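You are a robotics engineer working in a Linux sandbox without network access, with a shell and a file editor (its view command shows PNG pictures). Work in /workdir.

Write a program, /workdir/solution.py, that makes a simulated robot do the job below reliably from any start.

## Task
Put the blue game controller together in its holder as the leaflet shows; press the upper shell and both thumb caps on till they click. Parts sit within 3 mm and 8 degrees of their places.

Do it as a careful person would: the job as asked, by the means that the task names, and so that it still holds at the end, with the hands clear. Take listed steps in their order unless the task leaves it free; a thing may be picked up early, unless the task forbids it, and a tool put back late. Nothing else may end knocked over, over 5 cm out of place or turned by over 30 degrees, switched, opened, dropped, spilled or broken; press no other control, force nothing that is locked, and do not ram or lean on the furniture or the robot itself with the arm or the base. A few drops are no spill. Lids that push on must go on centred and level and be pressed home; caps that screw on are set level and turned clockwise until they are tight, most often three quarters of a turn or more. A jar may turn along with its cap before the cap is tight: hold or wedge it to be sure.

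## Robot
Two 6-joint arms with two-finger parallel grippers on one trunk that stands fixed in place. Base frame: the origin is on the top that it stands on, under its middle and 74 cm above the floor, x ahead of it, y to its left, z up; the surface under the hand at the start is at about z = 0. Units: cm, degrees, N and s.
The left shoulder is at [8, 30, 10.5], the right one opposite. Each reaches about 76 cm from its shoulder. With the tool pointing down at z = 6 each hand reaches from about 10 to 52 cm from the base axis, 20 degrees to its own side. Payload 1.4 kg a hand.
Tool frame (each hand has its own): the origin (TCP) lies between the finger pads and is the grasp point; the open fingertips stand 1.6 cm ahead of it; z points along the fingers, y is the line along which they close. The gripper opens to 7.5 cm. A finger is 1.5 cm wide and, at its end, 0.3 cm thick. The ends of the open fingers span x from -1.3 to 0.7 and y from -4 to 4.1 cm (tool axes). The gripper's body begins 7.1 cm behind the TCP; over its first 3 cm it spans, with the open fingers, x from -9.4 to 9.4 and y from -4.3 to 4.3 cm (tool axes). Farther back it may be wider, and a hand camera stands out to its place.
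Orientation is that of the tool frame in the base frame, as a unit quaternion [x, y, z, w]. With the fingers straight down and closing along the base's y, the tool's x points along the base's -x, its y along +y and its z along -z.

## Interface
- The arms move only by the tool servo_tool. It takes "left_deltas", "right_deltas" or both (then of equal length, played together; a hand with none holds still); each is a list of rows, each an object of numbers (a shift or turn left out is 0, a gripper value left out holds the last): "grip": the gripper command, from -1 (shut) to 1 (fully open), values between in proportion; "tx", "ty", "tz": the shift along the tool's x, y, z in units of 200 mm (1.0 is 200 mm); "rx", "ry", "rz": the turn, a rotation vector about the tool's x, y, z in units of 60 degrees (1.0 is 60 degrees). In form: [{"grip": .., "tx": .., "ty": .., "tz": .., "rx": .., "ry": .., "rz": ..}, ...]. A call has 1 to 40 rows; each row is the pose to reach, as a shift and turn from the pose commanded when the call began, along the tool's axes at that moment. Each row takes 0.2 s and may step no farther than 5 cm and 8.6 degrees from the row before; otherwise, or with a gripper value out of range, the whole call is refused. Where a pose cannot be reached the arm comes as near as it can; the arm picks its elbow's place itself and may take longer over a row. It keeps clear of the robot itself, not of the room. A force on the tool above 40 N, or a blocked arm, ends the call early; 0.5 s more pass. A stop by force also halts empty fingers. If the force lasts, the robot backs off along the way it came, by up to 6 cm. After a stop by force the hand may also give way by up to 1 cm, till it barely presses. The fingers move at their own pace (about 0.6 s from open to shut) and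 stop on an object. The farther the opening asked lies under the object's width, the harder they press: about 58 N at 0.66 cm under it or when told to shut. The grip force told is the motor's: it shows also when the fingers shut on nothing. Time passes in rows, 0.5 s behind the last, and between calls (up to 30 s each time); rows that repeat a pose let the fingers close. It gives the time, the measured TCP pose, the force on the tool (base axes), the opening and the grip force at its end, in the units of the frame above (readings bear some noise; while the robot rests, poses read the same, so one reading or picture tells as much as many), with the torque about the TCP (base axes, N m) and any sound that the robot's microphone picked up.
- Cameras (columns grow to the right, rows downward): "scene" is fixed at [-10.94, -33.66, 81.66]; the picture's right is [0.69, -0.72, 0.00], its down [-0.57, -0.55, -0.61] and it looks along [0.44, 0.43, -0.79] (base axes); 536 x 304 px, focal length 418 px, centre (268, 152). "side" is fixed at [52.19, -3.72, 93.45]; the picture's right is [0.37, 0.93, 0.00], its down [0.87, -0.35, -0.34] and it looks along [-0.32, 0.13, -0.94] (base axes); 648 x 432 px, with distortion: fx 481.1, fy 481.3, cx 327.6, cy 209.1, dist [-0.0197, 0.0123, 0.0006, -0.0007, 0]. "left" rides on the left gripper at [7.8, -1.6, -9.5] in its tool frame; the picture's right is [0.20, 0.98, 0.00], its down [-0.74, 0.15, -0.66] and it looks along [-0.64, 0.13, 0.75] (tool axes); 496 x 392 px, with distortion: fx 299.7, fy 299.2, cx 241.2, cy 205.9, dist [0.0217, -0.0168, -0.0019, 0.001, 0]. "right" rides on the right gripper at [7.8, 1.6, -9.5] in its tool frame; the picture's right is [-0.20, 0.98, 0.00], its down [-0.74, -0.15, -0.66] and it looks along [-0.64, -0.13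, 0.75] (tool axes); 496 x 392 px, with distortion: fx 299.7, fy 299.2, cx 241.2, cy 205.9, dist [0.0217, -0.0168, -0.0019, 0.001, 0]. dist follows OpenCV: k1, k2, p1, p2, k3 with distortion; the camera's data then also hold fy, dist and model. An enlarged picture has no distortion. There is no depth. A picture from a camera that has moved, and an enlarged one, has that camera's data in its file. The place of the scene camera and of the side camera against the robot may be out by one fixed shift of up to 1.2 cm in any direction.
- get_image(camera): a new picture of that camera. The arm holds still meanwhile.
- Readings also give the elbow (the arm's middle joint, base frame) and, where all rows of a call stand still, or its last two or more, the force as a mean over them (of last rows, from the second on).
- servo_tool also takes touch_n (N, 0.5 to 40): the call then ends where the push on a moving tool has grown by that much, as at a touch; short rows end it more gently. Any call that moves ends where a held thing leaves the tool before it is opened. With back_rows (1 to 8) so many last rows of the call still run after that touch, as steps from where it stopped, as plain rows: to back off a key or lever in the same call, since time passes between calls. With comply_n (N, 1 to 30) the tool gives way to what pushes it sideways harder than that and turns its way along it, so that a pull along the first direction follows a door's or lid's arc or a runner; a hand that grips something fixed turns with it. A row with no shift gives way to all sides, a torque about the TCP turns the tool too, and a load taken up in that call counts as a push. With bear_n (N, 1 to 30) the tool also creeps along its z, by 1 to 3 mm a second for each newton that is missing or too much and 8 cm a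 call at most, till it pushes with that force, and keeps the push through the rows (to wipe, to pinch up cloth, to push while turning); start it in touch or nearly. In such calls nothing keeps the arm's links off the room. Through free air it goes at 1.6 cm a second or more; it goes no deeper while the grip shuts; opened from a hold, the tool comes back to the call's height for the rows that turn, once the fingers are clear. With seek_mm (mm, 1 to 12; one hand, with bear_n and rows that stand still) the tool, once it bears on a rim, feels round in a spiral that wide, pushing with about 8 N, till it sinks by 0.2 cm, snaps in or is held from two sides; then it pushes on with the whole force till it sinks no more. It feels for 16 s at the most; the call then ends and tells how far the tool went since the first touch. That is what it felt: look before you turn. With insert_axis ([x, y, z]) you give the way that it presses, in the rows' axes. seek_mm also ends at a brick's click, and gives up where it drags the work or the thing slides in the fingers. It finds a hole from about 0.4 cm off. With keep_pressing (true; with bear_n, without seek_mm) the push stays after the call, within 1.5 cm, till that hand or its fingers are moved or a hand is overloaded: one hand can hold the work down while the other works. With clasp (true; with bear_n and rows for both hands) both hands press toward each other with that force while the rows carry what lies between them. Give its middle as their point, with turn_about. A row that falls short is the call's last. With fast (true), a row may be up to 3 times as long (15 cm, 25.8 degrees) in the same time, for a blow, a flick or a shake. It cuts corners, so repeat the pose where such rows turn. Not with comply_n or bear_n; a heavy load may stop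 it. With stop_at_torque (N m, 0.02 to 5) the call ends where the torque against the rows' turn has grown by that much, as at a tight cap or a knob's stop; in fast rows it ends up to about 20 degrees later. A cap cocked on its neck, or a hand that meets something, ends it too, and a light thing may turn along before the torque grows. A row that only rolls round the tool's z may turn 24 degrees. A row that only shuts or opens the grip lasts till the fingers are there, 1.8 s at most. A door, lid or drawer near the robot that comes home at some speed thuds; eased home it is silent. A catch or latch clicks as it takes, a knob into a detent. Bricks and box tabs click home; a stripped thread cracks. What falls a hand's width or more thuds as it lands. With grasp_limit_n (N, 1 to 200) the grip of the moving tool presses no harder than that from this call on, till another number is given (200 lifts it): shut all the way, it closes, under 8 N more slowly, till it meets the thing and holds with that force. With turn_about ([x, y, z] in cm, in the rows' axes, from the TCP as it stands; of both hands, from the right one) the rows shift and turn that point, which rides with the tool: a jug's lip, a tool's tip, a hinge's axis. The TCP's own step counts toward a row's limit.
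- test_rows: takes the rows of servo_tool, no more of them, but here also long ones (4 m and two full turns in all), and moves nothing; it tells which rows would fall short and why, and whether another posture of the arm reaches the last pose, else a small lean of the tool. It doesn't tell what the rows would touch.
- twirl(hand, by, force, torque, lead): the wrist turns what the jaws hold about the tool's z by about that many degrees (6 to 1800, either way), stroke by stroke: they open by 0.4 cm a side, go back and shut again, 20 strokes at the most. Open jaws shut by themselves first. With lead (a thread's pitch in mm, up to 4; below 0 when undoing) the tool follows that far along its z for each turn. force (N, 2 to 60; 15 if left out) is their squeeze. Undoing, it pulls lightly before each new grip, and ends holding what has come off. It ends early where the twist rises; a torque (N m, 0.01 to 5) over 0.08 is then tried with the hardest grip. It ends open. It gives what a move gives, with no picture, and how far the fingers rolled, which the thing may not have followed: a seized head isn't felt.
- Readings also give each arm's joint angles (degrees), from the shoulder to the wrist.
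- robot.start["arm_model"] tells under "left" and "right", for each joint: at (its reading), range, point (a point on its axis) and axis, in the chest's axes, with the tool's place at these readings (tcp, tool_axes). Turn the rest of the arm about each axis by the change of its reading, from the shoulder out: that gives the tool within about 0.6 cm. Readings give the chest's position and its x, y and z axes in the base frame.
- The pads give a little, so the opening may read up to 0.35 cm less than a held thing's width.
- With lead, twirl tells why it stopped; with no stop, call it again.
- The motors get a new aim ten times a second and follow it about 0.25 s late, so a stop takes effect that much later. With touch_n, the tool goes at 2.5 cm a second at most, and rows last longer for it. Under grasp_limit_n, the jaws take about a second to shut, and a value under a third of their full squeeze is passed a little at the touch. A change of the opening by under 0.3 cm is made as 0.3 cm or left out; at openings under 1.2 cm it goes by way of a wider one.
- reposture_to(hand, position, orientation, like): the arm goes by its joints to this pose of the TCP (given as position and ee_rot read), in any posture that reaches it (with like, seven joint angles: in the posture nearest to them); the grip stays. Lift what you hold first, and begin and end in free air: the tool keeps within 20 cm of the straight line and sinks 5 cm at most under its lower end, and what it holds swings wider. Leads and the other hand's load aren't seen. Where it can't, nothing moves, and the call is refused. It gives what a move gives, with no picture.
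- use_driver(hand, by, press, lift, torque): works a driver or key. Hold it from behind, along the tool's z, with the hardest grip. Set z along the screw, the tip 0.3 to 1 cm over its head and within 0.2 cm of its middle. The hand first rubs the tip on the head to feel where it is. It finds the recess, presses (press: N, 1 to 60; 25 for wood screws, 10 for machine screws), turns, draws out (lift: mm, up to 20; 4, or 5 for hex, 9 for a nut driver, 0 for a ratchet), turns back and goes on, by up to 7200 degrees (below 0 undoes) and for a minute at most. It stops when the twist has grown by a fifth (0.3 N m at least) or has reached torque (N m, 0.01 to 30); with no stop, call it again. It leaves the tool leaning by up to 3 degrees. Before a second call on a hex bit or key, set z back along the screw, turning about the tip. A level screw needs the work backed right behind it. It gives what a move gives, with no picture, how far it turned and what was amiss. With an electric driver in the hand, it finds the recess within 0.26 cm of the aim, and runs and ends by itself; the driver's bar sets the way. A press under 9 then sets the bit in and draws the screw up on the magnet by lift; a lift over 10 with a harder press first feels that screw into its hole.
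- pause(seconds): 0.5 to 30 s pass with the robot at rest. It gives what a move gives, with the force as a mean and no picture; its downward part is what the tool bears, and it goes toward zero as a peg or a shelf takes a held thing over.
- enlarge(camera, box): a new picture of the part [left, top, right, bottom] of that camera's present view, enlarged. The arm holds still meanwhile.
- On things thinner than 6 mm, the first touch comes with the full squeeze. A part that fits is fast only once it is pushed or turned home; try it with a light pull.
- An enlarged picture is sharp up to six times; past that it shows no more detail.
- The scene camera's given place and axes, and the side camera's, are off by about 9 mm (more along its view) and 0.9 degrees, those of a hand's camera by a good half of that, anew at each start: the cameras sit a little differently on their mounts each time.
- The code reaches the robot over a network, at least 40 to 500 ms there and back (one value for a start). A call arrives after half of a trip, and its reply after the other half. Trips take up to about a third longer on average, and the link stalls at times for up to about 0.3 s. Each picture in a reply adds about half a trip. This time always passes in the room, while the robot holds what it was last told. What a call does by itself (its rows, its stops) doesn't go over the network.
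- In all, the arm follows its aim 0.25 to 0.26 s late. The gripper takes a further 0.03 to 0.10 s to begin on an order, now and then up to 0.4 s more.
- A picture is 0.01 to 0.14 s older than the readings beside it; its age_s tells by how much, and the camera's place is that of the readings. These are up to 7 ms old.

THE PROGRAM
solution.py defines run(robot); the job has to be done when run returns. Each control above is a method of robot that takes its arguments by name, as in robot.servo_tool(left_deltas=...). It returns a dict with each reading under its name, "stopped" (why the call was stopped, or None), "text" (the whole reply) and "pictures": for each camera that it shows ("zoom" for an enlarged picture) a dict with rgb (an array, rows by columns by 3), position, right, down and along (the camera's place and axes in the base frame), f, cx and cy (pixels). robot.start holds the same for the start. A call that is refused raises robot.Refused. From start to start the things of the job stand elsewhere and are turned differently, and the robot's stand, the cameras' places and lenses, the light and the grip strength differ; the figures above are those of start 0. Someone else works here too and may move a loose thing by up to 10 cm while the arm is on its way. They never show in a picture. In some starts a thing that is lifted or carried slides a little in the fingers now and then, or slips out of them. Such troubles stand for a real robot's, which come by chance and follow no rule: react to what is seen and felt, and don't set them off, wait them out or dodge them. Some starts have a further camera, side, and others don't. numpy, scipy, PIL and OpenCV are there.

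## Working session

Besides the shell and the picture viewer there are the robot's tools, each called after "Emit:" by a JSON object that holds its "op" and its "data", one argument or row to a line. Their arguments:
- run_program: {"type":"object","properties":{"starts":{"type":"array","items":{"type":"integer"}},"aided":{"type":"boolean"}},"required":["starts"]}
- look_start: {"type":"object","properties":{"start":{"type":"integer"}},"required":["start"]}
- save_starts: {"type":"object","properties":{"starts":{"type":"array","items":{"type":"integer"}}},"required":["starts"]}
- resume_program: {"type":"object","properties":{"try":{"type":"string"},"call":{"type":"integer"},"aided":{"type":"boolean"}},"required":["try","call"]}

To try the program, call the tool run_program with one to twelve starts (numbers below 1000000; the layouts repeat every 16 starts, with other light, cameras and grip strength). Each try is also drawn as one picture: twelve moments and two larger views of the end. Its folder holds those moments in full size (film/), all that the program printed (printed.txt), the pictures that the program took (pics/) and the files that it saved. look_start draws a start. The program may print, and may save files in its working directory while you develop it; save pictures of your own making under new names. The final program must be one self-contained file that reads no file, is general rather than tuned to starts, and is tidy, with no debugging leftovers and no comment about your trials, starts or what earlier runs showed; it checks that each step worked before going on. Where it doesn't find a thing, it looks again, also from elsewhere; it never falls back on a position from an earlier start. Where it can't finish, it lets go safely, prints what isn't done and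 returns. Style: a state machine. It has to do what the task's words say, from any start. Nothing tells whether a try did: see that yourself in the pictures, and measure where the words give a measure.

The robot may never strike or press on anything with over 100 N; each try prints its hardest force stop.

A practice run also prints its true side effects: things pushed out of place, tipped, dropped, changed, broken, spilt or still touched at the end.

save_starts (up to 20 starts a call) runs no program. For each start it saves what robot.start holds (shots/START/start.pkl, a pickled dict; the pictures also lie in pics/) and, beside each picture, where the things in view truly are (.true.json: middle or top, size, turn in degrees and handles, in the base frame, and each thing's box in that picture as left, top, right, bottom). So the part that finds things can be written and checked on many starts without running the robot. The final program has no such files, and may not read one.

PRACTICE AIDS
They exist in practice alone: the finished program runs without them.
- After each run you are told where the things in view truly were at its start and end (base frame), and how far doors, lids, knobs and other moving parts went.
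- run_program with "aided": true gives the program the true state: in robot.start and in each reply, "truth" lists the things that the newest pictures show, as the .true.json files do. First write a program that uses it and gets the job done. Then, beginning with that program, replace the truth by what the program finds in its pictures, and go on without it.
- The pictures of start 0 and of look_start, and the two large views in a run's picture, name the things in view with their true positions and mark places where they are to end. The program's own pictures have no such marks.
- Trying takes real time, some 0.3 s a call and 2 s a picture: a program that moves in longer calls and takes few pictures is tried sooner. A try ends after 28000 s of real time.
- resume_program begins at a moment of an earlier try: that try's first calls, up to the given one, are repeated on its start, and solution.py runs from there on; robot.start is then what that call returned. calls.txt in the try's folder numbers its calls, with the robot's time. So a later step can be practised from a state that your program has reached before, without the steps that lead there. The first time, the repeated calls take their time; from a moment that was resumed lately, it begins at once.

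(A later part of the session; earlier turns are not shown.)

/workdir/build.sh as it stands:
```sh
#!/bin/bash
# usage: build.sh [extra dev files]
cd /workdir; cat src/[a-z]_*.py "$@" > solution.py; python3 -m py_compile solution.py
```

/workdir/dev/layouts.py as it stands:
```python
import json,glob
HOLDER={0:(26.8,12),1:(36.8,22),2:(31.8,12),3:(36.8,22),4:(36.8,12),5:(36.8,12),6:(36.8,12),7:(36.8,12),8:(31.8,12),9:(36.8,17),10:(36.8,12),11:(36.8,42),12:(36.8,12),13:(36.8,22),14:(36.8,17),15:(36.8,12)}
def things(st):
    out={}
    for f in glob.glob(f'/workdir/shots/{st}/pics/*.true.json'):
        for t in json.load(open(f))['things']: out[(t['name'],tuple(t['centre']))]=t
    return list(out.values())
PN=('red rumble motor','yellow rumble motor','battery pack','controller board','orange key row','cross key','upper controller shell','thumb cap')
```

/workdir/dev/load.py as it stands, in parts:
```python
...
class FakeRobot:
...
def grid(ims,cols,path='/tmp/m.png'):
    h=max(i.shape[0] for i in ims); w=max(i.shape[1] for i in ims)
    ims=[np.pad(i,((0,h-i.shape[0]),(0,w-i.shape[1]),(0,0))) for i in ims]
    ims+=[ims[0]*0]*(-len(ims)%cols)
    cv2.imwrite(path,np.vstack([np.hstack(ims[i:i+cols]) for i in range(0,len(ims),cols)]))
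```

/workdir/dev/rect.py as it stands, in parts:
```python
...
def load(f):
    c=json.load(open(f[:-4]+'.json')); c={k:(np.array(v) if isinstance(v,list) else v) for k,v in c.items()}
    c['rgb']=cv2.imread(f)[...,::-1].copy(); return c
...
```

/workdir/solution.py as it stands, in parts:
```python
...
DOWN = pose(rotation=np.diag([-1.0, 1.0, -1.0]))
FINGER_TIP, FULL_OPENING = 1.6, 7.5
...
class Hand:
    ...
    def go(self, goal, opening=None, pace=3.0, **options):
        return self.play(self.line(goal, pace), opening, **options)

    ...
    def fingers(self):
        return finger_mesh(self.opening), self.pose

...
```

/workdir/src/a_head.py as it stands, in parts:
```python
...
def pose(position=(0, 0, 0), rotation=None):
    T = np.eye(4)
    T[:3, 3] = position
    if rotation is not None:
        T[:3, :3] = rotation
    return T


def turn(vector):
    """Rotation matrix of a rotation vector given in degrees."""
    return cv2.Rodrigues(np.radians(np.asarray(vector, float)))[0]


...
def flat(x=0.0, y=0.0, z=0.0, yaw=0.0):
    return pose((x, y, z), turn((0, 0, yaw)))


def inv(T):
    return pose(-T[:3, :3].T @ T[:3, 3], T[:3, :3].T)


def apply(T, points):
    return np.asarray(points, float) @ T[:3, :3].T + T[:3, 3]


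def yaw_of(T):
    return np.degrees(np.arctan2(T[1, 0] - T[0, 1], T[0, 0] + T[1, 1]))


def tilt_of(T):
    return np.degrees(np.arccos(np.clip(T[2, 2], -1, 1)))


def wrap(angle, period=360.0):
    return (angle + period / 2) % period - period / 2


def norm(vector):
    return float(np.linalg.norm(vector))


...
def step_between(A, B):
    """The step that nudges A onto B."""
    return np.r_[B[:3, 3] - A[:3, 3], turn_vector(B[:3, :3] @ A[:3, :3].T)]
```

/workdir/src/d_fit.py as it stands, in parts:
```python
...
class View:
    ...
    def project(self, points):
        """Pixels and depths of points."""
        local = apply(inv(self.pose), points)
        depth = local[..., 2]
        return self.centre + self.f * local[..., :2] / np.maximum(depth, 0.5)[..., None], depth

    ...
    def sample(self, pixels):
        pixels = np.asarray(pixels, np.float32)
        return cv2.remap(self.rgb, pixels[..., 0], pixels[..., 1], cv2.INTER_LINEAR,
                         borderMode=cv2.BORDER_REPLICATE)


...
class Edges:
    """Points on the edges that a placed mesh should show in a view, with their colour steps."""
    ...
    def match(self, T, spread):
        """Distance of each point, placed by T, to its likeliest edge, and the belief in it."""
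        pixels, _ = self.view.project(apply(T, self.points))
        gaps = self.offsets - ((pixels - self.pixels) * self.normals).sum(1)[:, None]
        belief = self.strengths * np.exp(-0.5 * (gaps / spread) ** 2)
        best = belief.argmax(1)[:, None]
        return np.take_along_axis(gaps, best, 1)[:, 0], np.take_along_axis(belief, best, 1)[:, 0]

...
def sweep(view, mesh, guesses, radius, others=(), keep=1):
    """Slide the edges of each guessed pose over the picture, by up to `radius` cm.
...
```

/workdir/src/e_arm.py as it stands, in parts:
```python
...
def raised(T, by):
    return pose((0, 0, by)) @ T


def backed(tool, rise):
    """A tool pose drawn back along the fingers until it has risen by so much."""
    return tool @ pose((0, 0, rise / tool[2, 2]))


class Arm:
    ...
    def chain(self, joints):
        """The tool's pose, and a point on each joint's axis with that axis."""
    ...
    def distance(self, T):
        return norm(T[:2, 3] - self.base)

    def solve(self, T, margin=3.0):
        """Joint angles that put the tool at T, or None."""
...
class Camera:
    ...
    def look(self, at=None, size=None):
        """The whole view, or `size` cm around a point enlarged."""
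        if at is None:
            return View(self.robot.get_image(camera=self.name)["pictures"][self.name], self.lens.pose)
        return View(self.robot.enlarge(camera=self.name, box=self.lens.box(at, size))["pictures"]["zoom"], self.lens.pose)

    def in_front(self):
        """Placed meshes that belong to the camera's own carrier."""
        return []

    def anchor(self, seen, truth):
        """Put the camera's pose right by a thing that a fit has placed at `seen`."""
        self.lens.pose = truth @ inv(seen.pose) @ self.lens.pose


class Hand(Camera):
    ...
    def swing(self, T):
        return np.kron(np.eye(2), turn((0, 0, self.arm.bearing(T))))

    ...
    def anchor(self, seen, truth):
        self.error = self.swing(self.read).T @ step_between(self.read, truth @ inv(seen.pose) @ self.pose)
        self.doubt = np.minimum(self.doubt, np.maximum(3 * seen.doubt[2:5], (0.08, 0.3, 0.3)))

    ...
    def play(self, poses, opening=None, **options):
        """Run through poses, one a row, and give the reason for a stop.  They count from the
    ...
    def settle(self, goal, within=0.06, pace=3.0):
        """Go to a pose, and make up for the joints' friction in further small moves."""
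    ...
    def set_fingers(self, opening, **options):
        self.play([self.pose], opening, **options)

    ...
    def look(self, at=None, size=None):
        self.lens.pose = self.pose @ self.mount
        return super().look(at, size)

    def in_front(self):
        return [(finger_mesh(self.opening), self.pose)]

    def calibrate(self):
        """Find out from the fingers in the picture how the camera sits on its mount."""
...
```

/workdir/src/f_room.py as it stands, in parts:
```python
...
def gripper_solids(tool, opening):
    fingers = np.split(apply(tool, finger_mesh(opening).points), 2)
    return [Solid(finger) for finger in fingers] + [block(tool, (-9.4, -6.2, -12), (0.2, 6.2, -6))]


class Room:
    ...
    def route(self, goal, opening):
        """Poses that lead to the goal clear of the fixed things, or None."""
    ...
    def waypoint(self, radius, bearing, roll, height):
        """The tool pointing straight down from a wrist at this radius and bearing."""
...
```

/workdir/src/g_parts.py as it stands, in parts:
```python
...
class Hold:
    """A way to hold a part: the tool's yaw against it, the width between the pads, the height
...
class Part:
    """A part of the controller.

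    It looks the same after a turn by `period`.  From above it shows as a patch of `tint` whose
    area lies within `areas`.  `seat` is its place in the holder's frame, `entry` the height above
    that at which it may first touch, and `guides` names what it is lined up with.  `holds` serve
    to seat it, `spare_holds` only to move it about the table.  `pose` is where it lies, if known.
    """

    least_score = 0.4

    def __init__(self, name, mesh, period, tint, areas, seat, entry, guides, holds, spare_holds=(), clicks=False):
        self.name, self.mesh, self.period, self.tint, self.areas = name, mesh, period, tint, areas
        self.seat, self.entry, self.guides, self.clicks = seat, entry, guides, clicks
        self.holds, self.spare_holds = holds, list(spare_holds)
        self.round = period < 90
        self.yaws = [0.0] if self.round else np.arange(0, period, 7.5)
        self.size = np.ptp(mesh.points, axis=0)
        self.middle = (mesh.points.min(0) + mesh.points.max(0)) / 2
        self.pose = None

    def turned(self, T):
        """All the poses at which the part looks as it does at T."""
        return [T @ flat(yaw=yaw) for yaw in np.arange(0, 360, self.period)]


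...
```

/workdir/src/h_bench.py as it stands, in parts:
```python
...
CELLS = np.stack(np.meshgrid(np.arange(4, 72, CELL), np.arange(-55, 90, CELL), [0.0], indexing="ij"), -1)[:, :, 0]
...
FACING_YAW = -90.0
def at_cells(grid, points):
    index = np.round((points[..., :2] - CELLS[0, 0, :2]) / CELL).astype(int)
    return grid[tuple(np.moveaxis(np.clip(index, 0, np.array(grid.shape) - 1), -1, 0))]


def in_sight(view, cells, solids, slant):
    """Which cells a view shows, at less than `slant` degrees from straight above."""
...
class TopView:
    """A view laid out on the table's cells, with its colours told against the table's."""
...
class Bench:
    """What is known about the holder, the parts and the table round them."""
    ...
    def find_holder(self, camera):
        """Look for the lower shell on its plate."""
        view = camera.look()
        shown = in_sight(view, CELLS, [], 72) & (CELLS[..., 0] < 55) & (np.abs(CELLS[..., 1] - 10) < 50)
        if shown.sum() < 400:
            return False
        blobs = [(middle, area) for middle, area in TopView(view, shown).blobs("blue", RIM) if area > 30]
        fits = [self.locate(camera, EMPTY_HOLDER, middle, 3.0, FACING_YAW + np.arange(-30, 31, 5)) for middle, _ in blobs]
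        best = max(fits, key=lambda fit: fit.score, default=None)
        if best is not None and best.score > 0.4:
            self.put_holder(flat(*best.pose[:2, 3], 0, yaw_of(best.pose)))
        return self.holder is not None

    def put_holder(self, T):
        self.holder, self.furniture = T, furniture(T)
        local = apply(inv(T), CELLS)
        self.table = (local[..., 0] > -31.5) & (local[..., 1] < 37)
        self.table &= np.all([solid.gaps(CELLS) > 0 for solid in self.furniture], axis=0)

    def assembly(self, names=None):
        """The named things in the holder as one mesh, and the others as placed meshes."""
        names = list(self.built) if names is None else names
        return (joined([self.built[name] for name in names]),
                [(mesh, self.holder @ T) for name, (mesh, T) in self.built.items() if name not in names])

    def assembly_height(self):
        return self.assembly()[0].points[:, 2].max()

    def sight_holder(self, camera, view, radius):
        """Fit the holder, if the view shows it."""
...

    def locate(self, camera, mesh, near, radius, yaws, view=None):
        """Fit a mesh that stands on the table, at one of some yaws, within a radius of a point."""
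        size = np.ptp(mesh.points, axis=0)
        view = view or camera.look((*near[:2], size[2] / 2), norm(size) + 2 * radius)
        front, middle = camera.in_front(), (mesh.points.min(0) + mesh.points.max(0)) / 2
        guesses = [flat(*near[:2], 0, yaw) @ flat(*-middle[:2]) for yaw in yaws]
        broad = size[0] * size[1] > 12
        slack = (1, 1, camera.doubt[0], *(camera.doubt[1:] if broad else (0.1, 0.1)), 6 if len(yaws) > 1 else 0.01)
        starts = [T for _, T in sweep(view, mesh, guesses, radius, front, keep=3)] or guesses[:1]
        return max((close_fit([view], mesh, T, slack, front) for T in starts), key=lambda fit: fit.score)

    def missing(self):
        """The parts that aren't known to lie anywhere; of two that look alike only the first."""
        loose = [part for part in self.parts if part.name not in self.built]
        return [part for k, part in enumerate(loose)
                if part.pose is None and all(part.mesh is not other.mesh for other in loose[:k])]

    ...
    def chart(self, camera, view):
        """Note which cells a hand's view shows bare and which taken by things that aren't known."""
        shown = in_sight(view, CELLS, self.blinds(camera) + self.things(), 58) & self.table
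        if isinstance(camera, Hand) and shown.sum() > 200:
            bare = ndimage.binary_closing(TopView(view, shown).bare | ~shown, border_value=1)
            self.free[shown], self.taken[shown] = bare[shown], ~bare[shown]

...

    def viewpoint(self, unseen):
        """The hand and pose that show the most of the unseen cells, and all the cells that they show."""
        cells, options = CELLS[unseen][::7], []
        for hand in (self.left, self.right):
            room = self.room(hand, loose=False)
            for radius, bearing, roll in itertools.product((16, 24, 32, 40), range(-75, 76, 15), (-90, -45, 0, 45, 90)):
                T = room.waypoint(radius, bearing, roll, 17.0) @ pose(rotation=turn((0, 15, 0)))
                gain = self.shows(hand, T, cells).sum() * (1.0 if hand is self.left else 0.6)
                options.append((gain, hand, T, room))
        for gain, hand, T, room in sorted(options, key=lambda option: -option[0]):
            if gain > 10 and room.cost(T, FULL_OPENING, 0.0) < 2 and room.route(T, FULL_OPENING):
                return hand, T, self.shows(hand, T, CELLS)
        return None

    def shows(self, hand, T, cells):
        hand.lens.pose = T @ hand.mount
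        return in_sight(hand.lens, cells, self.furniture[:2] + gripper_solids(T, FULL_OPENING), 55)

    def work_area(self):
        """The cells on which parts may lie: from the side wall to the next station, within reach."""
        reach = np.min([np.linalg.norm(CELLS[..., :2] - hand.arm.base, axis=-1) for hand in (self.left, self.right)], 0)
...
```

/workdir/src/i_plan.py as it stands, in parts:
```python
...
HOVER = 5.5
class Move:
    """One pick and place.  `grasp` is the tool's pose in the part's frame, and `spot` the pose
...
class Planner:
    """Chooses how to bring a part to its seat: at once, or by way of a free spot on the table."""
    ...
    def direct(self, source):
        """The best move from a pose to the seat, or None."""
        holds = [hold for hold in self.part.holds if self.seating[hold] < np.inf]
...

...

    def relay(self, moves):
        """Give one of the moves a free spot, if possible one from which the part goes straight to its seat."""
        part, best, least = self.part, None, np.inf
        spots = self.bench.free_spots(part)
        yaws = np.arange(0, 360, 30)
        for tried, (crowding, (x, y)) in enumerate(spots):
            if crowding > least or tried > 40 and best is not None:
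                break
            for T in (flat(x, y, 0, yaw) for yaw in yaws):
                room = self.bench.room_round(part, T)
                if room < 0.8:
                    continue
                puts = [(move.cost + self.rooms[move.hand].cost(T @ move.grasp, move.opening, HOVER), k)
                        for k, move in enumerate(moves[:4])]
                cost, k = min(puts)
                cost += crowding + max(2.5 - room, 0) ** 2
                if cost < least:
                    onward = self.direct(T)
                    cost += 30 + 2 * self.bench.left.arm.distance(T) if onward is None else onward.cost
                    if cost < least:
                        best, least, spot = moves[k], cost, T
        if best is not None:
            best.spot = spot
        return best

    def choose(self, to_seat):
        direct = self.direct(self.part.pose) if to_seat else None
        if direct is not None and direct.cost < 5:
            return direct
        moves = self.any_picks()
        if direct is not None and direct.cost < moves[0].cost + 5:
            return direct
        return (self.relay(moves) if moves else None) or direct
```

```bash
cd /workdir && sed -i 's/if best is not None and best.score > 0.4:/if best is not None and best.score > 0.3:/' src/h_bench.py && python3 - <<'E'
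s=open('/workdir/src/i_plan.py').read()
a=s.index('    def relay(self, moves):'); b=s.index('    def choose(')
s=s[:a]+'''    def spots(self, hand, elbow_room):
        """Free places on the table as (awkwardness, x, y), the best first."""
        cells, room = CELLS[::5, ::5], elbow_room[::5, ::5]
        reach = [np.linalg.norm(cells[..., :2] - arm.base, axis=-1) for arm in (hand.arm, self.bench.left.arm)]
        way = sum(np.linalg.norm(cells - T[:3, 3], axis=-1) for T in (self.part.pose, self.bench.holder))
        cost = sum(((distance - 30) / 14) ** 2 for distance in reach) + way / 30
        cost += np.maximum(self.part.size[0] / 2 + 3 - room, 0) / 2
        fits = room > self.part.size[1] / 3 + 0.8
        return sorted(zip(cost[fits], *cells[fits].T[:2]))[:60]

    def relay(self, moves):
        """Give one of the moves a free spot, if possible one from which the part goes straight to its seat."""
        part, best, least = self.part, None, np.inf
        elbow_room = self.bench.elbow_room(part)
        for awkward, x, y in self.spots(moves[0].hand, elbow_room):
            for T in (flat(x, y, 0, yaw) @ flat(*-part.middle[:2]) for yaw in range(0, 360, 30)):
                room = at_cells(elbow_room, apply(T, part.outline)).min()
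                base = awkward + max(2.5 - room, 0) ** 2 * 2
                if room < 0.8 or base + moves[0].cost > least - 0.5:
                    continue
                cost, k = min((base + move.cost + self.rooms[move.hand].cost(T @ move.grasp, move.opening, HOVER), k)
                              for k, move in enumerate(moves[:4]))
                if cost < least:
                    onward = self.direct(T)
                    cost += 30 + 2 * self.bench.left.arm.distance(T) if onward is None else onward.cost
                    if cost < least:
                        best, least, spot = moves[k], cost, T
        if best is not None:
            best.spot = spot
        return best

'''+s[b:]
open('/workdir/src/i_plan.py','w').write(s)
s=open('/workdir/src/g_parts.py').read()
s=s.replace('''        self.pose = None

    def turned''','''        self.outline = np.vstack([mesh.points[mesh.lines].mean(1), mesh.points])
        self.pose = None

    def turned''')
open('/workdir/src/g_parts.py','w').write(s)
E
cat > src/j_job.py <<'E'
# ---------------------------------------------------------------- the state machine

class Setback(Exception):
    """A step didn't work."""


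class Job:
    """Each state is a method that does one step, checks it and returns the next state."""

    def __init__(self, robot):
        self.bench = Bench(robot)
        self.hand = self.bench.left
        self.part = self.move = self.grip = None
        self.setbacks = self.moves = 0

    def run(self):
        state = self.find_holder
        while state is not None:
            try:
                state = state()
            except Setback as setback:
                print(f"{self.part.name if self.part else 'holder'}: {setback}")
                state = self.recover

    # ------------------------------------------------ states: finding things

    def find_holder(self):
        bench = self.bench
        for hand in (bench.left, bench.right):
            hand.calibrate()
        for _ in range(3):
            if any(bench.find_holder(camera) for camera in (*bench.cameras, bench.left, bench.right)):
                return self.take_bearings
            for hand in (bench.left, bench.right):
                hand.go(raised(hand.pose, 6))
        return self.give_up

    def take_bearings(self):
        """Look at the holder from above, and from now on reckon with the place that the hand sees."""
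        bench, hand = self.bench, self.bench.left
        self.travel(hand, bench.holder @ flat(0, 0, 13, -FACING_YAW) @ DOWN, FULL_OPENING)
        if not hand.calibrated:
            hand.calibrate()
        fit = bench.sight_holder(hand, hand.look(), 6.0)
        if fit is None:
            raise Setback("the hand camera doesn't show it")
        hand.anchor(fit, bench.holder)
        bench.put_holder(flat(*(hand.read - hand.pose)[:2, 3]) @ bench.holder)
        hand.error[:2] = 0
        return self.survey

    def survey(self):
        """Look over the whole work area, for the parts and for free room."""
        self.bench.search(self.bench.left)
        for hand in self.tour():
            self.bench.search(hand)
        return self.next_part

    def next_part(self):
        self.part = next((part for part in self.bench.parts if part.name not in self.bench.built), None)
        self.setbacks = self.moves = 0
        if self.part is None:
            return self.finish
        return self.search if self.part.pose is None else self.plan

    def search(self):
        """Look for the part again: from where the hand is, with the fixed cameras, and on a tour."""
        for camera in itertools.chain([self.hand], self.bench.cameras, self.tour(), self.bench.cameras):
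            self.bench.search(camera)
            if self.part.pose is not None:
                return self.plan
        raise Setback("not found")

    # ------------------------------------------------ states: fetching a part

    def plan(self):
        self.moves += 1
        self.move = Planner(self.bench, self.part).choose(to_seat=True)
        if self.move is None or self.moves > 14:
            print(f"{self.part.name}: no way to fetch it")
            return self.give_up
        return self.approach

    def approach(self):
        """Hover over the part, and see that it still lies there and can be taken as planned."""
        bench, move, part = self.bench, self.move, self.move.part
        planned = bench.room(move.hand, part).cost(move.source @ move.grasp, move.opening, HOVER)
        self.travel(move.hand, self.hovering(move.source @ move.grasp), move.opening)
        if not self.hand.calibrated:
            self.hand.calibrate()
        fit = bench.locate(self.hand, part.mesh, apply(move.source, part.middle), 3.0, part.yaws + yaw_of(move.source))
        if fit.score < part.least_score:
            part.pose = None
            raise Setback("it no longer lies where it was seen")
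        self.take_note(fit)
        bench.chart(self.hand, self.hand.look())
        move.source = min(part.turned(part.pose), key=lambda T: abs(wrap(yaw_of(T) - yaw_of(move.source))))
        if bench.room(self.hand, part).cost(move.source @ move.grasp, move.opening, HOVER) > planned + 6:
            return self.plan
        part.pose = move.source
        return self.grasp

    def grasp(self):
        """Come down on the part in stages, with a look after each, shut the fingers and lift it."""
        hand, move, part = self.hand, self.move, self.move.part
        for rise in (self.hover_height() - 1.0, part.size[2] + 0.6 - move.hold.tip, 0.1):
            self.check(hand.go(backed(part.pose @ move.grasp, rise), pace=3.0 if rise > 1.5 else 1.0))
            view = hand.look(apply(part.pose, part.middle), norm(part.size) + 1)
            fit = close_fit([view], part.mesh, part.pose, self.bench.slack(hand, part.size, part.round), hand.in_front(), 16)
            if fit.score < 0.25:
                part.pose = None
                raise Setback("it has gone from under the hand")
            self.take_note(fit)
        self.check(hand.settle(part.pose @ move.grasp))
        self.grip = inv(hand.pose) @ part.pose
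        self.grip[1, 3] -= apply(self.grip, (*move.hold.middle, move.hold.tip))[1]
        hand.set_fingers(0, grasp_limit_n=move.part.squeeze)
        self.check_hold()
        self.fit_held(hand.look(self.held_middle(), norm(part.size) + 1))
        part.pose = None
        self.check(hand.go(self.hovering(hand.pose), pace=1.5))
        self.check_hold()
        return self.carry if move.spot is None else self.set_aside

    def set_aside(self):
        """Set the part down on a free spot."""
        hand, move = self.hand, self.move
        self.travel(hand, self.hovering(move.spot @ inv(self.grip)))
        self.check_hold()
        self.fit_held(hand.look(self.held_middle(), norm(move.part.size) + 1))
        goal = move.spot @ inv(self.grip)
        self.check(hand.settle(raised(goal, 1.0), within=0.15))
        hand.go(raised(goal, -0.4), pace=0.3)
        move.part.pose = flat(*(hand.pose @ self.grip)[:2, 3], 0, yaw_of(move.spot))
        self.let_go(move.opening)
        return self.search if self.part.pose is None else self.plan

    # ------------------------------------------------ states: seating a part

    def carry(self):
        self.travel(self.hand, self.hovering(self.seat() @ inv(self.grip)))
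        self.check_hold()
        self.measure(wide=True)
        return self.insert

    def insert(self):
        """Line the part up just over its seat and lower it; where it catches, try again."""
        hand, part = self.hand, self.part
        for attempt in range(5):
            for _ in range(5):
                self.check(hand.settle(raised(self.seat(), part.entry + 0.3) @ inv(self.grip), within=0.04, pace=1.0))
                miss = self.measure()
                if norm(miss[:2]) < 0.04 and norm(miss[3:]) < 0.8:
                    break
            goal = raised(self.seat(), -0.15) @ inv(self.grip)
            hand.go(goal, pace=0.25)
            miss = self.measure()
            if part.clicks:
                return self.press
            if miss[2] < 0.15:
                return self.release
        raise Setback("it doesn't go into its seat")

    def press(self):
        return self.release

    def release(self):
        hand = self.hand
        hand.go(raised(self.seat(), 0.05) @ inv(self.grip))
        self.let_go(self.move.hold.width + 0.6)
        return self.inspect

    def inspect(self):
        """See that the part sits in its place."""
        bench, hand, part = self.bench, self.hand, self.part
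        hand.set_fingers(FULL_OPENING)
        views = [hand.look(), hand.look(apply(self.seat(), part.middle), norm(part.size) + 3)]
        guides, others = bench.assembly(part.guides)
        front = hand.in_front()
        fit = close_fit(views, guides, bench.holder, (1, 1, *hand.doubt, 3), front + others + [(part.mesh, self.seat())])
        if fit.score > 0.3:
            hand.anchor(fit, bench.holder)
            for view in views:
                view.pose = hand.pose @ hand.mount
        others = hand.in_front() + bench.assembly(["plate"])[1]
        fit = close_fit(views[1:], part.mesh, self.seat(), (0.2, 0.2, 0.2, 3, 3, 0.01 if part.round else 3), others)
        miss = step_between(self.seat(), fit.pose)
        if fit.score < 0.3 or norm(miss[:3]) > 0.25 or norm(miss[3:]) > 6:
            raise Setback("it isn't in its place")
        bench.built[part.name] = (part.mesh, inv(bench.holder) @ fit.pose)
        return self.next_part

    # ------------------------------------------------ states: ending

    def recover(self):
        """After a setback: get the hand clear, and go on from what there is."""
        self.setbacks += 1
        if self.setbacks > 6 or self.part is None:
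            return self.give_up
        if self.grip is not None:
            self.let_go(self.move.opening)
        else:
            self.hand.go(self.hovering(self.hand.pose))
        return self.search if self.part.pose is None else self.plan

    def give_up(self):
        print("not done:", ", ".join(part.name for part in self.bench.parts if part.name not in self.bench.built))
        return None

    def finish(self):
        self.hand.go(raised(self.hand.pose, 5))
        print("the controller is assembled")
        return None

    # ------------------------------------------------ moving

    @staticmethod
    def check(stopped):
        if stopped:
            raise Setback(stopped)

    def check_hold(self):
        if abs(self.hand.opening - self.move.hold.width + 0.1) > 0.35:
            raise Setback(f"the fingers hold {self.hand.opening:.1f} cm, not {self.move.hold.width:.1f}")

    def hover_height(self):
        return max(self.bench.assembly_height() + 2.0, HOVER) - self.move.hold.tip

    def hovering(self, tool):
        """The pose over a tool pose at which the fingers and what they hold clear all things on the table."""
        low = apply(tool, (0, 0, FINGER_TIP))[2]
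        if self.grip is not None:
            low = min(low, apply(tool @ self.grip, self.move.part.outline)[:, 2].min())
        return backed(tool, max(max(self.bench.assembly_height() + 2.0, HOVER) - low, 0.0))

    def travel(self, hand, goal, opening=None):
        """Take a hand to a pose over the table; the other one goes home first."""
        if hand is not self.hand:
            self.travel(self.hand, self.hand.home, FULL_OPENING)
            self.hand = hand
        way = self.bench.room(hand, loose=False).route(goal, opening or hand.opening)
        if way is None:
            raise Setback("no free way")
        self.check(hand.play(way, opening) or hand.go(goal))

    def tour(self):
        """Take the hands round until their cameras have had the whole work area in view."""
        unseen = self.bench.work_area()
        for _ in range(8):
            viewpoint = self.bench.viewpoint(unseen)
            if viewpoint is None:
                return
            hand, goal, shown = viewpoint
            self.travel(hand, goal, FULL_OPENING)
            unseen &= ~shown
            yield hand

    def let_go(self, opening):
        """Open the fingers and draw them out."""
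        hand, self.grip = self.hand, None
        hand.set_fingers(opening)
        hand.go(backed(hand.pose, 1.5), pace=0.75)
        hand.go(self.hovering(backed(hand.pose, 1.5)))

    # ------------------------------------------------ measuring

    def seat(self):
        return self.bench.holder @ self.part.seat

    def held_middle(self):
        return apply(self.hand.pose @ self.grip, self.move.part.middle)

    def take_note(self, fit):
        """Take over a close fit of the part on the table; if it lies flat, it also tells the hand's error."""
        part, before = self.move.part, self.hand.pose
        if part.broad and (tilt_of(fit.pose) > 5.5 or fit.pose[2, 3] > 0.75):
            part.pose = fit.pose
            return
        self.hand.anchor(fit, flat(*fit.pose[:2, 3], 0, yaw_of(fit.pose)))
        self.hand.error[:2] += self.hand.swing(before)[:2, :2].T @ (before - self.hand.pose)[:2, 3]
        part.pose = self.hand.pose @ inv(before) @ fit.pose

    def fit_held(self, view, others=()):
        """See how the part sits in the fingers."""
        hand, part = self.hand, self.move.part
        slack = (0.3, 0.3, 0.3, *((0.7, 0.7, 0.01) if part.round else (2, 2, 3)))
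        fit = close_fit([view], part.mesh, hand.pose @ self.grip, slack, hand.in_front() + list(others))
        if fit.score < 0.2:
            raise Setback("it doesn't show between the fingers")
        self.grip = inv(hand.pose) @ fit.pose
        return fit

    def measure(self, wide=False):
        """Fit the held part and its guides in the same pictures.  Gives the step from its seat to the part."""
        bench, hand, part = self.bench, self.hand, self.part
        views = [hand.look(), hand.look(self.held_middle(), min(norm(part.size) + 2, 13))]
        guides, others = bench.assembly(part.guides)
        held = self.fit_held(views[1], others + [(guides, bench.holder)])
        others += hand.in_front() + [(part.mesh, held.pose)]
        start = bench.holder
        if wide:
            start = sweep(views[0], guides, [start @ flat(yaw=yaw) for yaw in (-3, 0, 3)], 2.0, others)[0][1]
        fit = close_fit(views, guides, start, (1, 1, *hand.doubt, 3), others, 12 if wide else 6)
        if fit.score < 0.3:
            raise Setback("the holder doesn't show as it should")
        hand.anchor(fit, bench.holder)
        return step_between(self.seat(), hand.pose @ self.grip)


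def run(robot):
    Job(robot).run()
E
python3 - <<'E'
s=open('/workdir/src/g_parts.py').read()
s=s.replace('''        self.size = np.ptp(mesh.points, axis=0)
''','''        self.size = np.ptp(mesh.points, axis=0)
        self.broad = self.size[0] * self.size[1] > 12
''').replace('least_score = 0.4','least_score, squeeze = 0.4, 30')
open('/workdir/src/g_parts.py','w').write(s)
s=open('/workdir/src/h_bench.py').read()
s=s.replace('''        broad = size[0] * size[1] > 12
        slack = (1, 1, camera.doubt[0], *(camera.doubt[1:] if broad else (0.1, 0.1)), 6 if len(yaws) > 1 else 0.01)
''','''        slack = self.slack(camera, size, len(yaws) == 1)
''').replace('''    def locate(self''','''    @staticmethod
    def slack(camera, size, is_round):
        """How far a thing that stands on the table may seem to be off; a small one can't tell the tilt."""
        tilts = camera.doubt[1:] if size[0] * size[1] > 12 else (0.1, 0.1)
        return 1, 1, camera.doubt[0], *tilts, 0.01 if is_round else 6

    def locate(self''')
open('/workdir/src/h_bench.py','w').write(s)
E
cat > dev/tail.py <<'E'


# ======== dev tail: logging, checkpoints
import pickle, time, os, glob, sys
np.set_printoptions(precision=2,suppress=True,linewidth=200)
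NAMES={'red motor':'red rumble motor','yellow motor':'yellow rumble motor','battery':'battery pack','board':'controller board','key row':'orange key row','cross key':'cross key','upper shell':'upper controller shell','left thumb cap':'thumb cap','right thumb cap':'thumb cap'}
class D: n=0; calls=0; t0=time.time(); job=None; state=''; fits=[]; log=open('log.txt','w'); truth={}; stop=None; cpu=0
def L(*a): print(f'[{D.calls} {time.time()-D.t0:.0f}s]',*a,file=D.log,flush=True)
_print=print
def print(*a,**k):
    if 'file' not in k: L('PRINT',*a)
    _print(*a,**k)
def vpack(v): return dict(jpg=cv2.imencode('.png',np.clip(v.rgb,0,255).astype('u1'))[1],f=v.f,centre=v.centre,pose=v.pose.copy())
def shot(tag,views,placed):
    ims=[]
    for v in views:
        im=np.clip(255*(np.maximum(v.rgb,0)/255)**0.8,0,255).astype('u1')[...,::-1].copy()
        for k,(mesh,T) in enumerate(placed[:1]):
            e=Edges(v,mesh,T,list(placed[1:]),spacing=4)
            if len(e):
                e.search(3); g,b=e.match(T,1.2)
                for p,bb in zip(e.pixels,b): im[int(round(p[1])),int(round(p[0]))]=(0,255,0) if bb>0.4 else (0,0,255)
        ims.append(cv2.resize(im,(496,392)))
    D.n+=1; os.makedirs('f',exist_ok=True); name='f/%03d_%s'%(D.n,tag.replace(' ','_')); cv2.imwrite(name+'.jpg',np.hstack(ims)); return name
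def mname(mesh):
    for p in D.job.bench.parts:
        if p.mesh is mesh: return p.name
    return 'assembly'
_close_fit=close_fit
def close_fit(views,mesh,guess,slack,others=(),*a,**k):
    f=_close_fit(views,mesh,guess,slack,others,*a,**k); f.args=(views,mesh,guess,slack,others)
    if sys._getframe(1).f_code.co_name not in ('<genexpr>','<listcomp>','locate'): note(f,sys._getframe(1).f_code.co_name)
    return f
def note(f,who,extra=''):
    views,mesh,guess,slack,others=f.args
    name=shot(f'{who}_{mname(mesh)}_{f.score:.2f}',views,[(mesh,f.pose),*others])
    pickle.dump(dict(views=[vpack(v) for v in views],mesh=vars(mesh),guess=guess,slack=slack,others=[(vars(m),T) for m,T in others],pose=f.pose),open(name+'.pkl','wb'))
    L(f'   #{D.n} {who} {mname(mesh)} score {f.score:.2f} n {f.count} at',f.pose[:3,3],f'yaw {yaw_of(f.pose):.1f} tilt {tilt_of(f.pose):.1f} moved',step_between(guess,f.pose),extra)
_locate=Bench.locate
def locate(s,*a,**k):
    f=_locate(s,*a,**k); note(f,'locate',a[0].name); return f
Bench.locate=locate
_measure=Job.measure
def measure(s,*a,**k):
    m=_measure(s,*a,**k); L('  miss',m,'F',s.hand.force,'grip',step_between(np.eye(4),s.move.grasp@s.grip),'err',s.hand.error); return m
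Job.measure=measure
_top=TopView.__init__
def top(s,view,shown):
    _top(s,view,shown); im=np.clip(view.sample(view.project(CELLS)[0]),0,255).astype('u1')[...,::-1]*shown[...,None]; c=np.zeros_like(im); c[shown&s.bare]=(60,90,60)
    for t,col in dict(warm=(0,140,255),blue=(255,80,0),green=(0,255,0),light=(255,255,255),dark=(255,0,255)).items(): c[shown&s.tints[t]]=col
    D.n+=1; os.makedirs('f',exist_ok=True); cv2.imwrite('f/%03d_top.png'%D.n,np.hstack([im[::-1,::-1],c[::-1,::-1]])); pickle.dump(dict(view=vpack(view),shown=shown),open('f/%03d_top.pkl'%D.n,'wb'))
TopView.__init__=top
class Spy:
    def __init__(s,r): s.r=r; s.start=r.start; s.Refused=r.Refused
    def __getattr__(s,n):
        def call(**k):
            t=time.time(); out=getattr(s.r,n)(**k); D.calls+=1; D.cpu+=time.time()-t
            for t in out.get('truth',[]) or []: D.truth[t['name']]=t
            if out.get('stopped'): L('  STOP',out['stopped'])
            x=[p for p in out['text'].split('\n') if not p.startswith(('clock','left_','right_','chest'))]
            if n=='servo_tool' and x: L('  SAYS',x)
            return out
        return call
def save(job,name):
    b=job.bench; m=job.move; H=lambda h:dict(error=h.error,doubt=h.doubt,mount=h.mount,home=h.home,calibrated=h.calibrated)
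    d=dict(state=name,calls=D.calls,holder=b.holder,built={k:T for k,(_,T) in b.built.items()},free=b.free,taken=b.taken,poses=[p.pose for p in b.parts],
           left=H(b.left),right=H(b.right),hand=job.hand.name,part=job.part and job.part.name,start=D.start,cams={c.name:c.lens.pose for c in b.cameras},
           job={k:v for k,v in vars(job).items() if k not in ('bench','hand','part','move')},
           move=m and dict(part=m.part.name,hand=m.hand.name,hold=vars(m.hold),rest={k:v for k,v in vars(m).items() if k not in ('part','hand','hold')}))
    os.makedirs('ck',exist_ok=True); pickle.dump({k:v for k,v in d.items() if k!='start'},open('ck/%04d.pkl'%D.calls,'wb'))
def restore(job,d,reply):
    b=job.bench; P={p.name:p for p in b.parts}
    if d['holder'] is not None: b.put_holder(d['holder'])
    for k,T in d['built'].items(): b.built[k]=(P[k].mesh if k in P else b.built[k][0],T)
    b.free,b.taken=d['free'],d['taken']
    for p,T in zip(b.parts,d['poses']): p.pose=T
    for c in b.cameras: c.lens.pose=d['cams'][c.name]
    for n in ('left','right'):
        h=getattr(b,n)
        if reply is not None: h.note(reply)
        vars(h).update(d[n])
    job.hand=getattr(b,d['hand']); job.part=P.get(d['part']); vars(job).update(d['job'])
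    if d['move']:
        m=d['move']; job.move=Move.__new__(Move); vars(job.move).update(m['rest']); job.move.part=P[m['part']]; job.move.hand=getattr(b,m['hand'])
        job.move.hold=Hold.__new__(Hold); vars(job.move.hold).update(m['hold'])
    D.calls=d['calls']
def wrap_state(name):
    f=getattr(Job,name)
    def g(s):
        L('==',name,s.part.name if s.part else '',f'(robot {D.cpu:.0f}s)'); save(s,name)
        if D.stop and D.stop(s,name): return None
        r=f(s)
        if name=='plan' and s.move: m=s.move; L('  move',m.hand.name,m.part.name,f'cost {m.cost:.1f}',vars(m.hold),'open',m.opening,'tool yaw %.0f tilt %.0f'%(yaw_of(m.source@m.grasp@inv(DOWN)),180-tilt_of(m.source@m.grasp)),'from',m.source[:3,3],'spot',None if m.spot is None else (m.spot[:2,3],round(yaw_of(m.spot))))
        if name=='survey':
            for p in s.bench.parts: L('  found',p.name,None if p.pose is None else (p.pose[:3,3],round(yaw_of(p.pose))))
        if name=='inspect' and NAMES[s.part.name] in D.truth: t=D.truth[NAMES[s.part.name]]; L('  truth',t['centre'],t['yaw'],t['tilt'],t['foot_top_z'])
        return r
    g.__name__=name; setattr(Job,name,g)
for _n,_f in list(vars(Job).items()):
    if callable(_f) and getattr(_f,'__code__',None) and _f.__code__.co_argcount==1 and _n in STATES if 'STATES' in globals() else _n in ('find_holder','take_bearings','survey','next_part','search','plan','approach','grasp','set_aside','carry','insert','press','release','inspect','recover','give_up','finish','push','review','uncover'): wrap_state(_n)
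RESUME=None
def run(robot):
    spy=Spy(robot); D.start=None
    if robot.start['clock']>0:
        reply=robot.start; spy.start=pickle.load(open(RESUME[0]+'/start.pkl','rb')); pickle.dump(spy.start,open('start.pkl','wb'))
        D.job=job=Job(spy); d=pickle.load(open(RESUME[0]+'/ck/%04d.pkl'%RESUME[1],'rb')); restore(job,d,reply)
        first=getattr(job,RESUME[2] if len(RESUME)>2 else d['state']); job.find_holder=lambda:first
    else:
        pickle.dump(dict(robot.start),open('start.pkl','wb')); D.job=job=Job(spy)
    job.run(); L('END')
E
cat > /tmp/t.py <<'E'
exec(open('/workdir/dev/load.py').read())
for st in (0,5,11):
    r=FakeRobot(st); b=Bench(r); b.put_holder(flat(*HOLDER[st],0,-90)); un=b.work_area(); print(st,un.sum()/4)
    for k in range(9):
        t=time.time(); v=b.viewpoint(un)
        if v is None: break
        h,T,sh=v; un&=~sh; print('  ',h.name,T[:3,3],round(yaw_of(T@inv(DOWN))),un.sum()/4,round(time.time()-t,1))
E
python3 /tmp/t.py
```

```text
0 3031.5
5 3492.0
11 3335.25
```

```bash
cd /workdir && cat > /tmp/t.py <<'E'
exec(open('/workdir/dev/load.py').read())
r=FakeRobot(0); b=Bench(r); b.put_holder(flat(*HOLDER[0],0,-90)); un=b.work_area()
hand=b.left; room=b.room(hand,loose=False)
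for lean in (0,15,-15):
  T=room.waypoint(24,-45,0,17.0)@pose(rotation=turn((0,lean,0)))
  print(T[:3,2],T[:3,3],b.shows(hand,T,CELLS).sum(),in_sight(hand.lens,CELLS,[],55).sum(),[in_sight(hand.lens,CELLS,[s],55).sum() for s in b.furniture+gripper_solids(T,7.5)],hand.arm.solve(T),room.cost(T,7.5,0))
print(hand.arm.range)
E
python3 /tmp/t.py
```

```text
[ 0.  0. -1.] [19.88 16.14 17.  ] 4187 6189 [np.int64(5326), np.int64(6189), np.int64(6189), np.int64(6189), np.int64(5507), np.int64(5340), np.int64(6189)] None inf
[-0.18  0.18 -0.97] [19.88 16.14 17.  ] 4125 8328 [np.int64(6654), np.int64(8328), np.int64(8328), np.int64(8328), np.int64(6882), np.int64(6812), np.int64(6656)] None inf
[ 0.18 -0.18 -0.97] [19.88 16.14 17.  ] 3486 4002 [np.int64(3797), np.int64(4002), np.int64(4002), np.int64(4002), np.int64(3868), np.int64(3779), np.int64(4002)] [ 44.99 -19.7  109.72  74.97  90.    -0.01] 7.974651023903718e-09
[[-148.  173.]
 [ -88.  118.]
 [   2.  175.]
 [ -88.   88.]
 [   2.  178.]
 [-118.  118.]]
```

```bash
cd /workdir && python3 - <<'E'
s=open('/workdir/src/h_bench.py').read()
a=s.index('    def viewpoint('); b=s.index('    def shows(')
s=s[:a]+'''    def viewpoint(self, unseen):
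        """The hand and pose that show the most of the unseen cells, and all the cells that they show."""
        cells, options = CELLS[unseen][::8], []
        for hand in (self.left, self.right):
            room = self.room(hand, loose=False)
            for (radius, height, pitch), bearing, roll in itertools.product(
                    ((14, 12, 5), (24, 12, 0), (34, 12, 0), (44, 12, 0), (24, 20, 18), (34, 20, 18)),
                    range(-80, 81, 16), (-105, -70, -35, 0, 35, 70, 105)):
                T = room.waypoint(radius, bearing, 0, height) @ pose(rotation=turn((0, -pitch, 0)) @ turn((0, 0, roll)))
                T = T @ pose(rotation=turn((0, 15 * (abs(roll) > 60), 0)))
                options.append((self.shows(hand, T, cells).sum() * (1.0 if hand is self.left else 0.6), hand, T, room))
        for gain, hand, T, room in sorted(options, key=lambda option: -option[0]):
            if gain > 12 and room.cost(T, FULL_OPENING, 0.0) < 5 and room.route(T, FULL_OPENING):
                return hand, T, self.shows(hand, T, CELLS)
        return None

'''+s[b:]
open('/workdir/src/h_bench.py','w').write(s)
E
cat > /tmp/t.py <<'E'
exec(open('/workdir/dev/load.py').read())
ims=[]
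for st in (0,5,11,13):
    r=FakeRobot(st); b=Bench(r); b.put_holder(flat(*HOLDER[st],0,-90)); un=b.work_area(); print(st,un.sum()/4); im=np.zeros(un.shape+(3,),'u1'); im[un]=255
    for k in range(9):
        t=time.time(); v=b.viewpoint(un)
        if v is None: break
        h,T,sh=v; im[un&sh]=np.random.RandomState(k).randint(30,200,3); un&=~sh; print('  ',h.name,T[:3,3],round(yaw_of(T@inv(DOWN))),h.arm.solve(T),un.sum()/4,round(time.time()-t,1))
    ims.append(cv2.resize(im[::-1,::-1],None,fx=2,fy=2,interpolation=0))
grid(ims,2)
E
python3 /tmp/t.py
```

```text
0 3031.5
   left [18.99  3.39 20.  ] 4 [47.86  2.71 88.31 80.66 72.95 52.88] 1799.5 1.6
   left [24.86 35.41 20.  ] -87 [ 16.63 -27.82 115.59  81.49 113.94 -72.33] 936.25 1.5
   left [25.82  8.   20.  ] -151 [ 67.83  -9.99 104.3   69.77 110.98 -85.82] 521.0 1.4
   right [ 24.85 -24.59  20.  ] 119 [ 48.66 -27.8  115.61  81.47 113.95 -72.29] 247.0 1.4
   left [14.16 24.91 12.  ] 3 [ 19.87 -35.84 129.65  81.29  88.95  22.92] 127.75 1.4
   left [ 9.42 10.69 12.  ] -10 [ 60.37  -4.16 113.84  80.02  78.5   49.39] 91.0 1.3
   right [ 35.61 -29.99  20.  ] -35 [-5.16 -1.06 88.53 74.6  88.41 30.1 ] 47.75 1.3
5 3492.0
   left [18.96  3.4  20.  ] 4 [47.86  2.68 88.38 80.64 72.95 52.88] 2079.75 1.6
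   left [24.83 35.4  20.  ] -87 [ 16.67 -27.81 115.62  81.48 113.95 -72.29] 1180.75 1.5
   left [25.79  8.   20.  ] -151 [ 67.86  -9.99 104.34  69.76 110.99 -85.79] 681.25 1.4
   left [24.83 24.59 20.  ] -119 [ 48.67 -27.81 115.62  81.48 113.95 -72.29] 439.5 1.3
   right [ 24.83 -24.59  20.  ] 119 [ 48.68 -27.81 115.6   81.51 113.95 -72.28] 231.5 1.3
   left [24.83 24.59 20.  ] 87 [-16.66 -27.83 115.64  81.48  66.05  72.3 ] 160.75 1.3
   left [15.22 27.35 12.  ] 19 [  3.87 -35.86 129.69  81.28  88.95  22.91] 129.0 1.4
   right [ 34.44 -21.84  20.  ] -87 [ -3.86 -10.   104.33  69.78  69.01  85.79] 78.25 1.4
   left [35.59 30.   20.  ] -68 [ 16.14   2.69  88.36  80.64 107.05 -52.88] 52.25 1.4
11 3335.25
   left [19.11 44.56 20.  ] -55 [-15.3  -27.89 115.74  81.44 113.96 -72.26] 2034.5 1.6
   left [24.83 24.59 20.  ] -119 [ 48.7  -27.89 115.74  81.44 113.96 -72.26] 961.0 1.6
   left [19.11 44.56 20.  ] 48 [-47.99 -20.44 103.43  79.01  90.     0.01] 564.75 1.5
   left [18.96  3.39 20.  ] 4 [47.86  2.61 88.53 80.54 72.95 52.88] 338.75 1.5
   left [35.59 29.99 20.  ] 68 [-16.14   2.61  88.53  80.54  72.95  52.88] 184.75 1.4
   left [25.8  51.99 20.  ] 116 [-64.14   2.61  88.53  80.54  72.95  52.88] 120.5 1.4
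   left [10.19 21.37 12.  ] -29 [ 51.89 -35.87 129.7   81.28  88.95  22.93] 70.5 1.4
   left [34.44 21.83 20.  ] 52 [-0.14  2.61 88.53 80.54 72.95 52.88] 35.75 1.4
13 3427.5
   left [25.82  8.   20.  ] 20 [31.85  2.7  88.35 80.64 72.95 52.87] 2135.75 1.7
   left [22.63 40.39 20.  ] -71 [  0.64 -27.83 115.64  81.46 113.95 -72.32] 1202.75 1.6
   left [22.64 19.62 20.  ] -135 [ 64.64 -27.83 115.64  81.46 113.95 -72.32] 711.75 1.6
   left [24.85 35.41 20.  ] 51 [-24.04 -21.83 104.86  79.13  87.52  27.35] 502.0 1.5
   left [ 9.42 10.7  20.  ] 23 [ 47.32 -27.79 115.61  81.47  66.05  72.28] 311.75 1.5
   left [31.12 14.32 20.  ] 36 [15.85  2.7  88.35 80.64 72.95 52.87] 228.5 1.5
   left [15.61 30.   12.  ] 35 [-12.14 -35.84 129.68  81.27  88.95  22.91] 177.25 1.5
   left [12.89 -9.   12.  ] 25 [67.53 24.59 79.58 75.15 75.02 92.62] 131.5 1.5
   right [ 31.11 -14.32  20.  ] 100 [ 48.16   2.66  88.39  80.63 107.06 -52.86] 64.5 1.5
```

View /tmp/m.png

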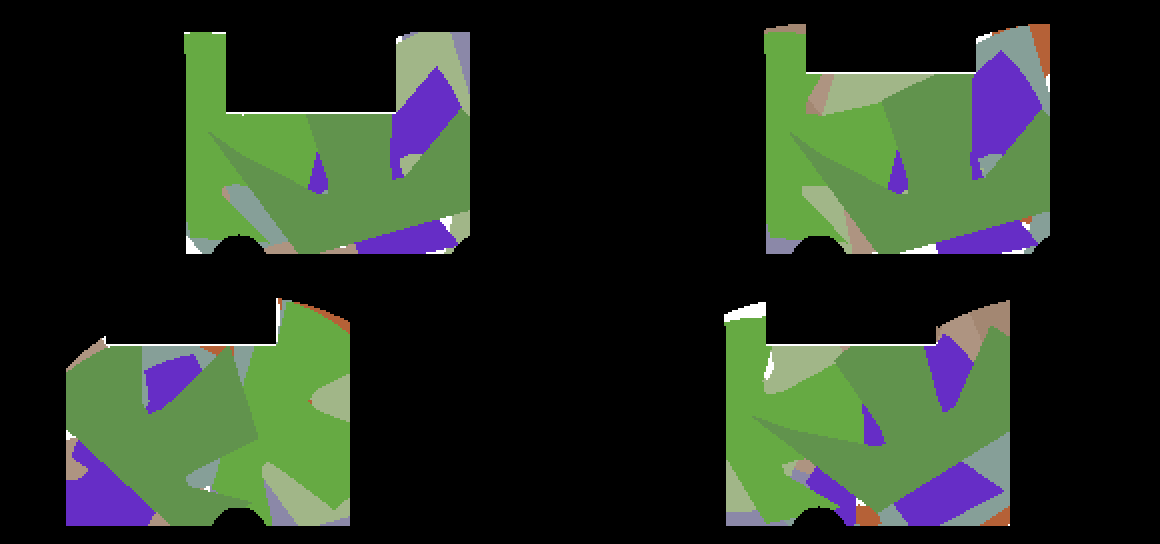

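```bash
cd /workdir && python3 - <<'E'
s=open('/workdir/src/j_job.py').read()
s=s.replace('''        for hand in self.tour():
            self.bench.search(hand)
        return''','''        for count, hand in enumerate(self.tour(), 1):
            self.bench.search(hand)
            if count >= 3 and not self.bench.missing():
                break
        return''')
open('/workdir/src/j_job.py','w').write(s)
E
./build.sh dev/tail.py
```

```text
(no output)
```

Emit:
{"op": "run_program", "data": {
  "starts": [14],
  "aided": true
}}

```text
start 14: the program ran to its end; ended at 992 s after 703 calls; force stops 0; side effects: none; picture: runs/012_start14/film.png
truly, at the start (base frame, cm): red rumble motor middle [23.6, 7.5, 1.2], turned 67.0 degrees; yellow rumble motor middle [28.5, 33.9, 1.2], turned -85.0 degrees; battery pack middle [17.2, 17.7, 0.6], turned -85.0 degrees; controller board middle [37.7, 30.8, 1.1], turned -180.0 degrees; cross key middle [14.5, 1.6, 0.9], turned -145.0 degrees; orange key row middle [45.6, 7.5, 0.9], turned 1.0 degrees; upper controller shell middle [38.6, -7.8, 1.0], turned 89.0 degrees; thumb cap middle [29.3, -4.7, 0.9], turned 112.0 degrees; thumb cap middle [23.9, 0.6, 0.9], turned -120.0 degrees; keypad board middle [47.0, -30.0, 2.4], turned -90.0 degrees; key switch middle [33.2, -30.5, 0.8], turned -90.0 degrees; long board rest middle [47.0, -30.0, 0.7], turned -90.0 degrees; key switch middle [32.8, -25.5, 0.8], turned -90.0 degrees; small board rest middle [46.5, 36.0, 0.7], turned -90.0 degrees; key switch middle [33.2, -20.5, 0.8], turned -90.0 degrees; lower controller shell middle [36.8, 17.0, 1.7], turned -90.0 degrees
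truly, at the end (base frame, cm): red rumble motor middle [34.2, 23.0, 2.1], turned 110.0 degrees; yellow rumble motor middle [34.4, 11.1, 2.1], turned -116.0 degrees; battery pack middle [38.5, 17.0, 1.5], turned -89.0 degrees; controller board middle [37.7, 30.8, 1.1], turned -180.0 degrees; cross key middle [14.5, 1.6, 0.9], turned -145.0 degrees; orange key row middle [45.6, 7.5, 0.9], turned 1.0 degrees; upper controller shell middle [38.6, -7.8, 1.0], turned 89.0 degrees; thumb cap middle [29.3, -4.7, 0.9], turned 112.0 degrees; thumb cap middle [23.9, 0.6, 0.9], turned -120.0 degrees; keypad board middle [47.0, -30.0, 2.4], turned -90.0 degrees; key switch middle [33.2, -30.5, 0.8], turned -90.0 degrees; long board rest middle [47.0, -30.0, 0.7], turned -90.0 degrees; key switch middle [32.8, -25.5, 0.8], turned -90.0 degrees; key switch middle [33.2, -20.5, 0.8], turned -90.0 degrees; key switch middle [27.0, -30.5, 0.8], turned -90.0 degrees; key switch middle [27.4, -25.5, 0.8], turned -90.0 degrees
battery: it doesn't go into its seat
battery: not found
battery: not found
battery: not found
battery: not found
battery: not found
battery: not found
not done: battery, board, key row, cross key, upper shell, left thumb cap, right thumb cap
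```

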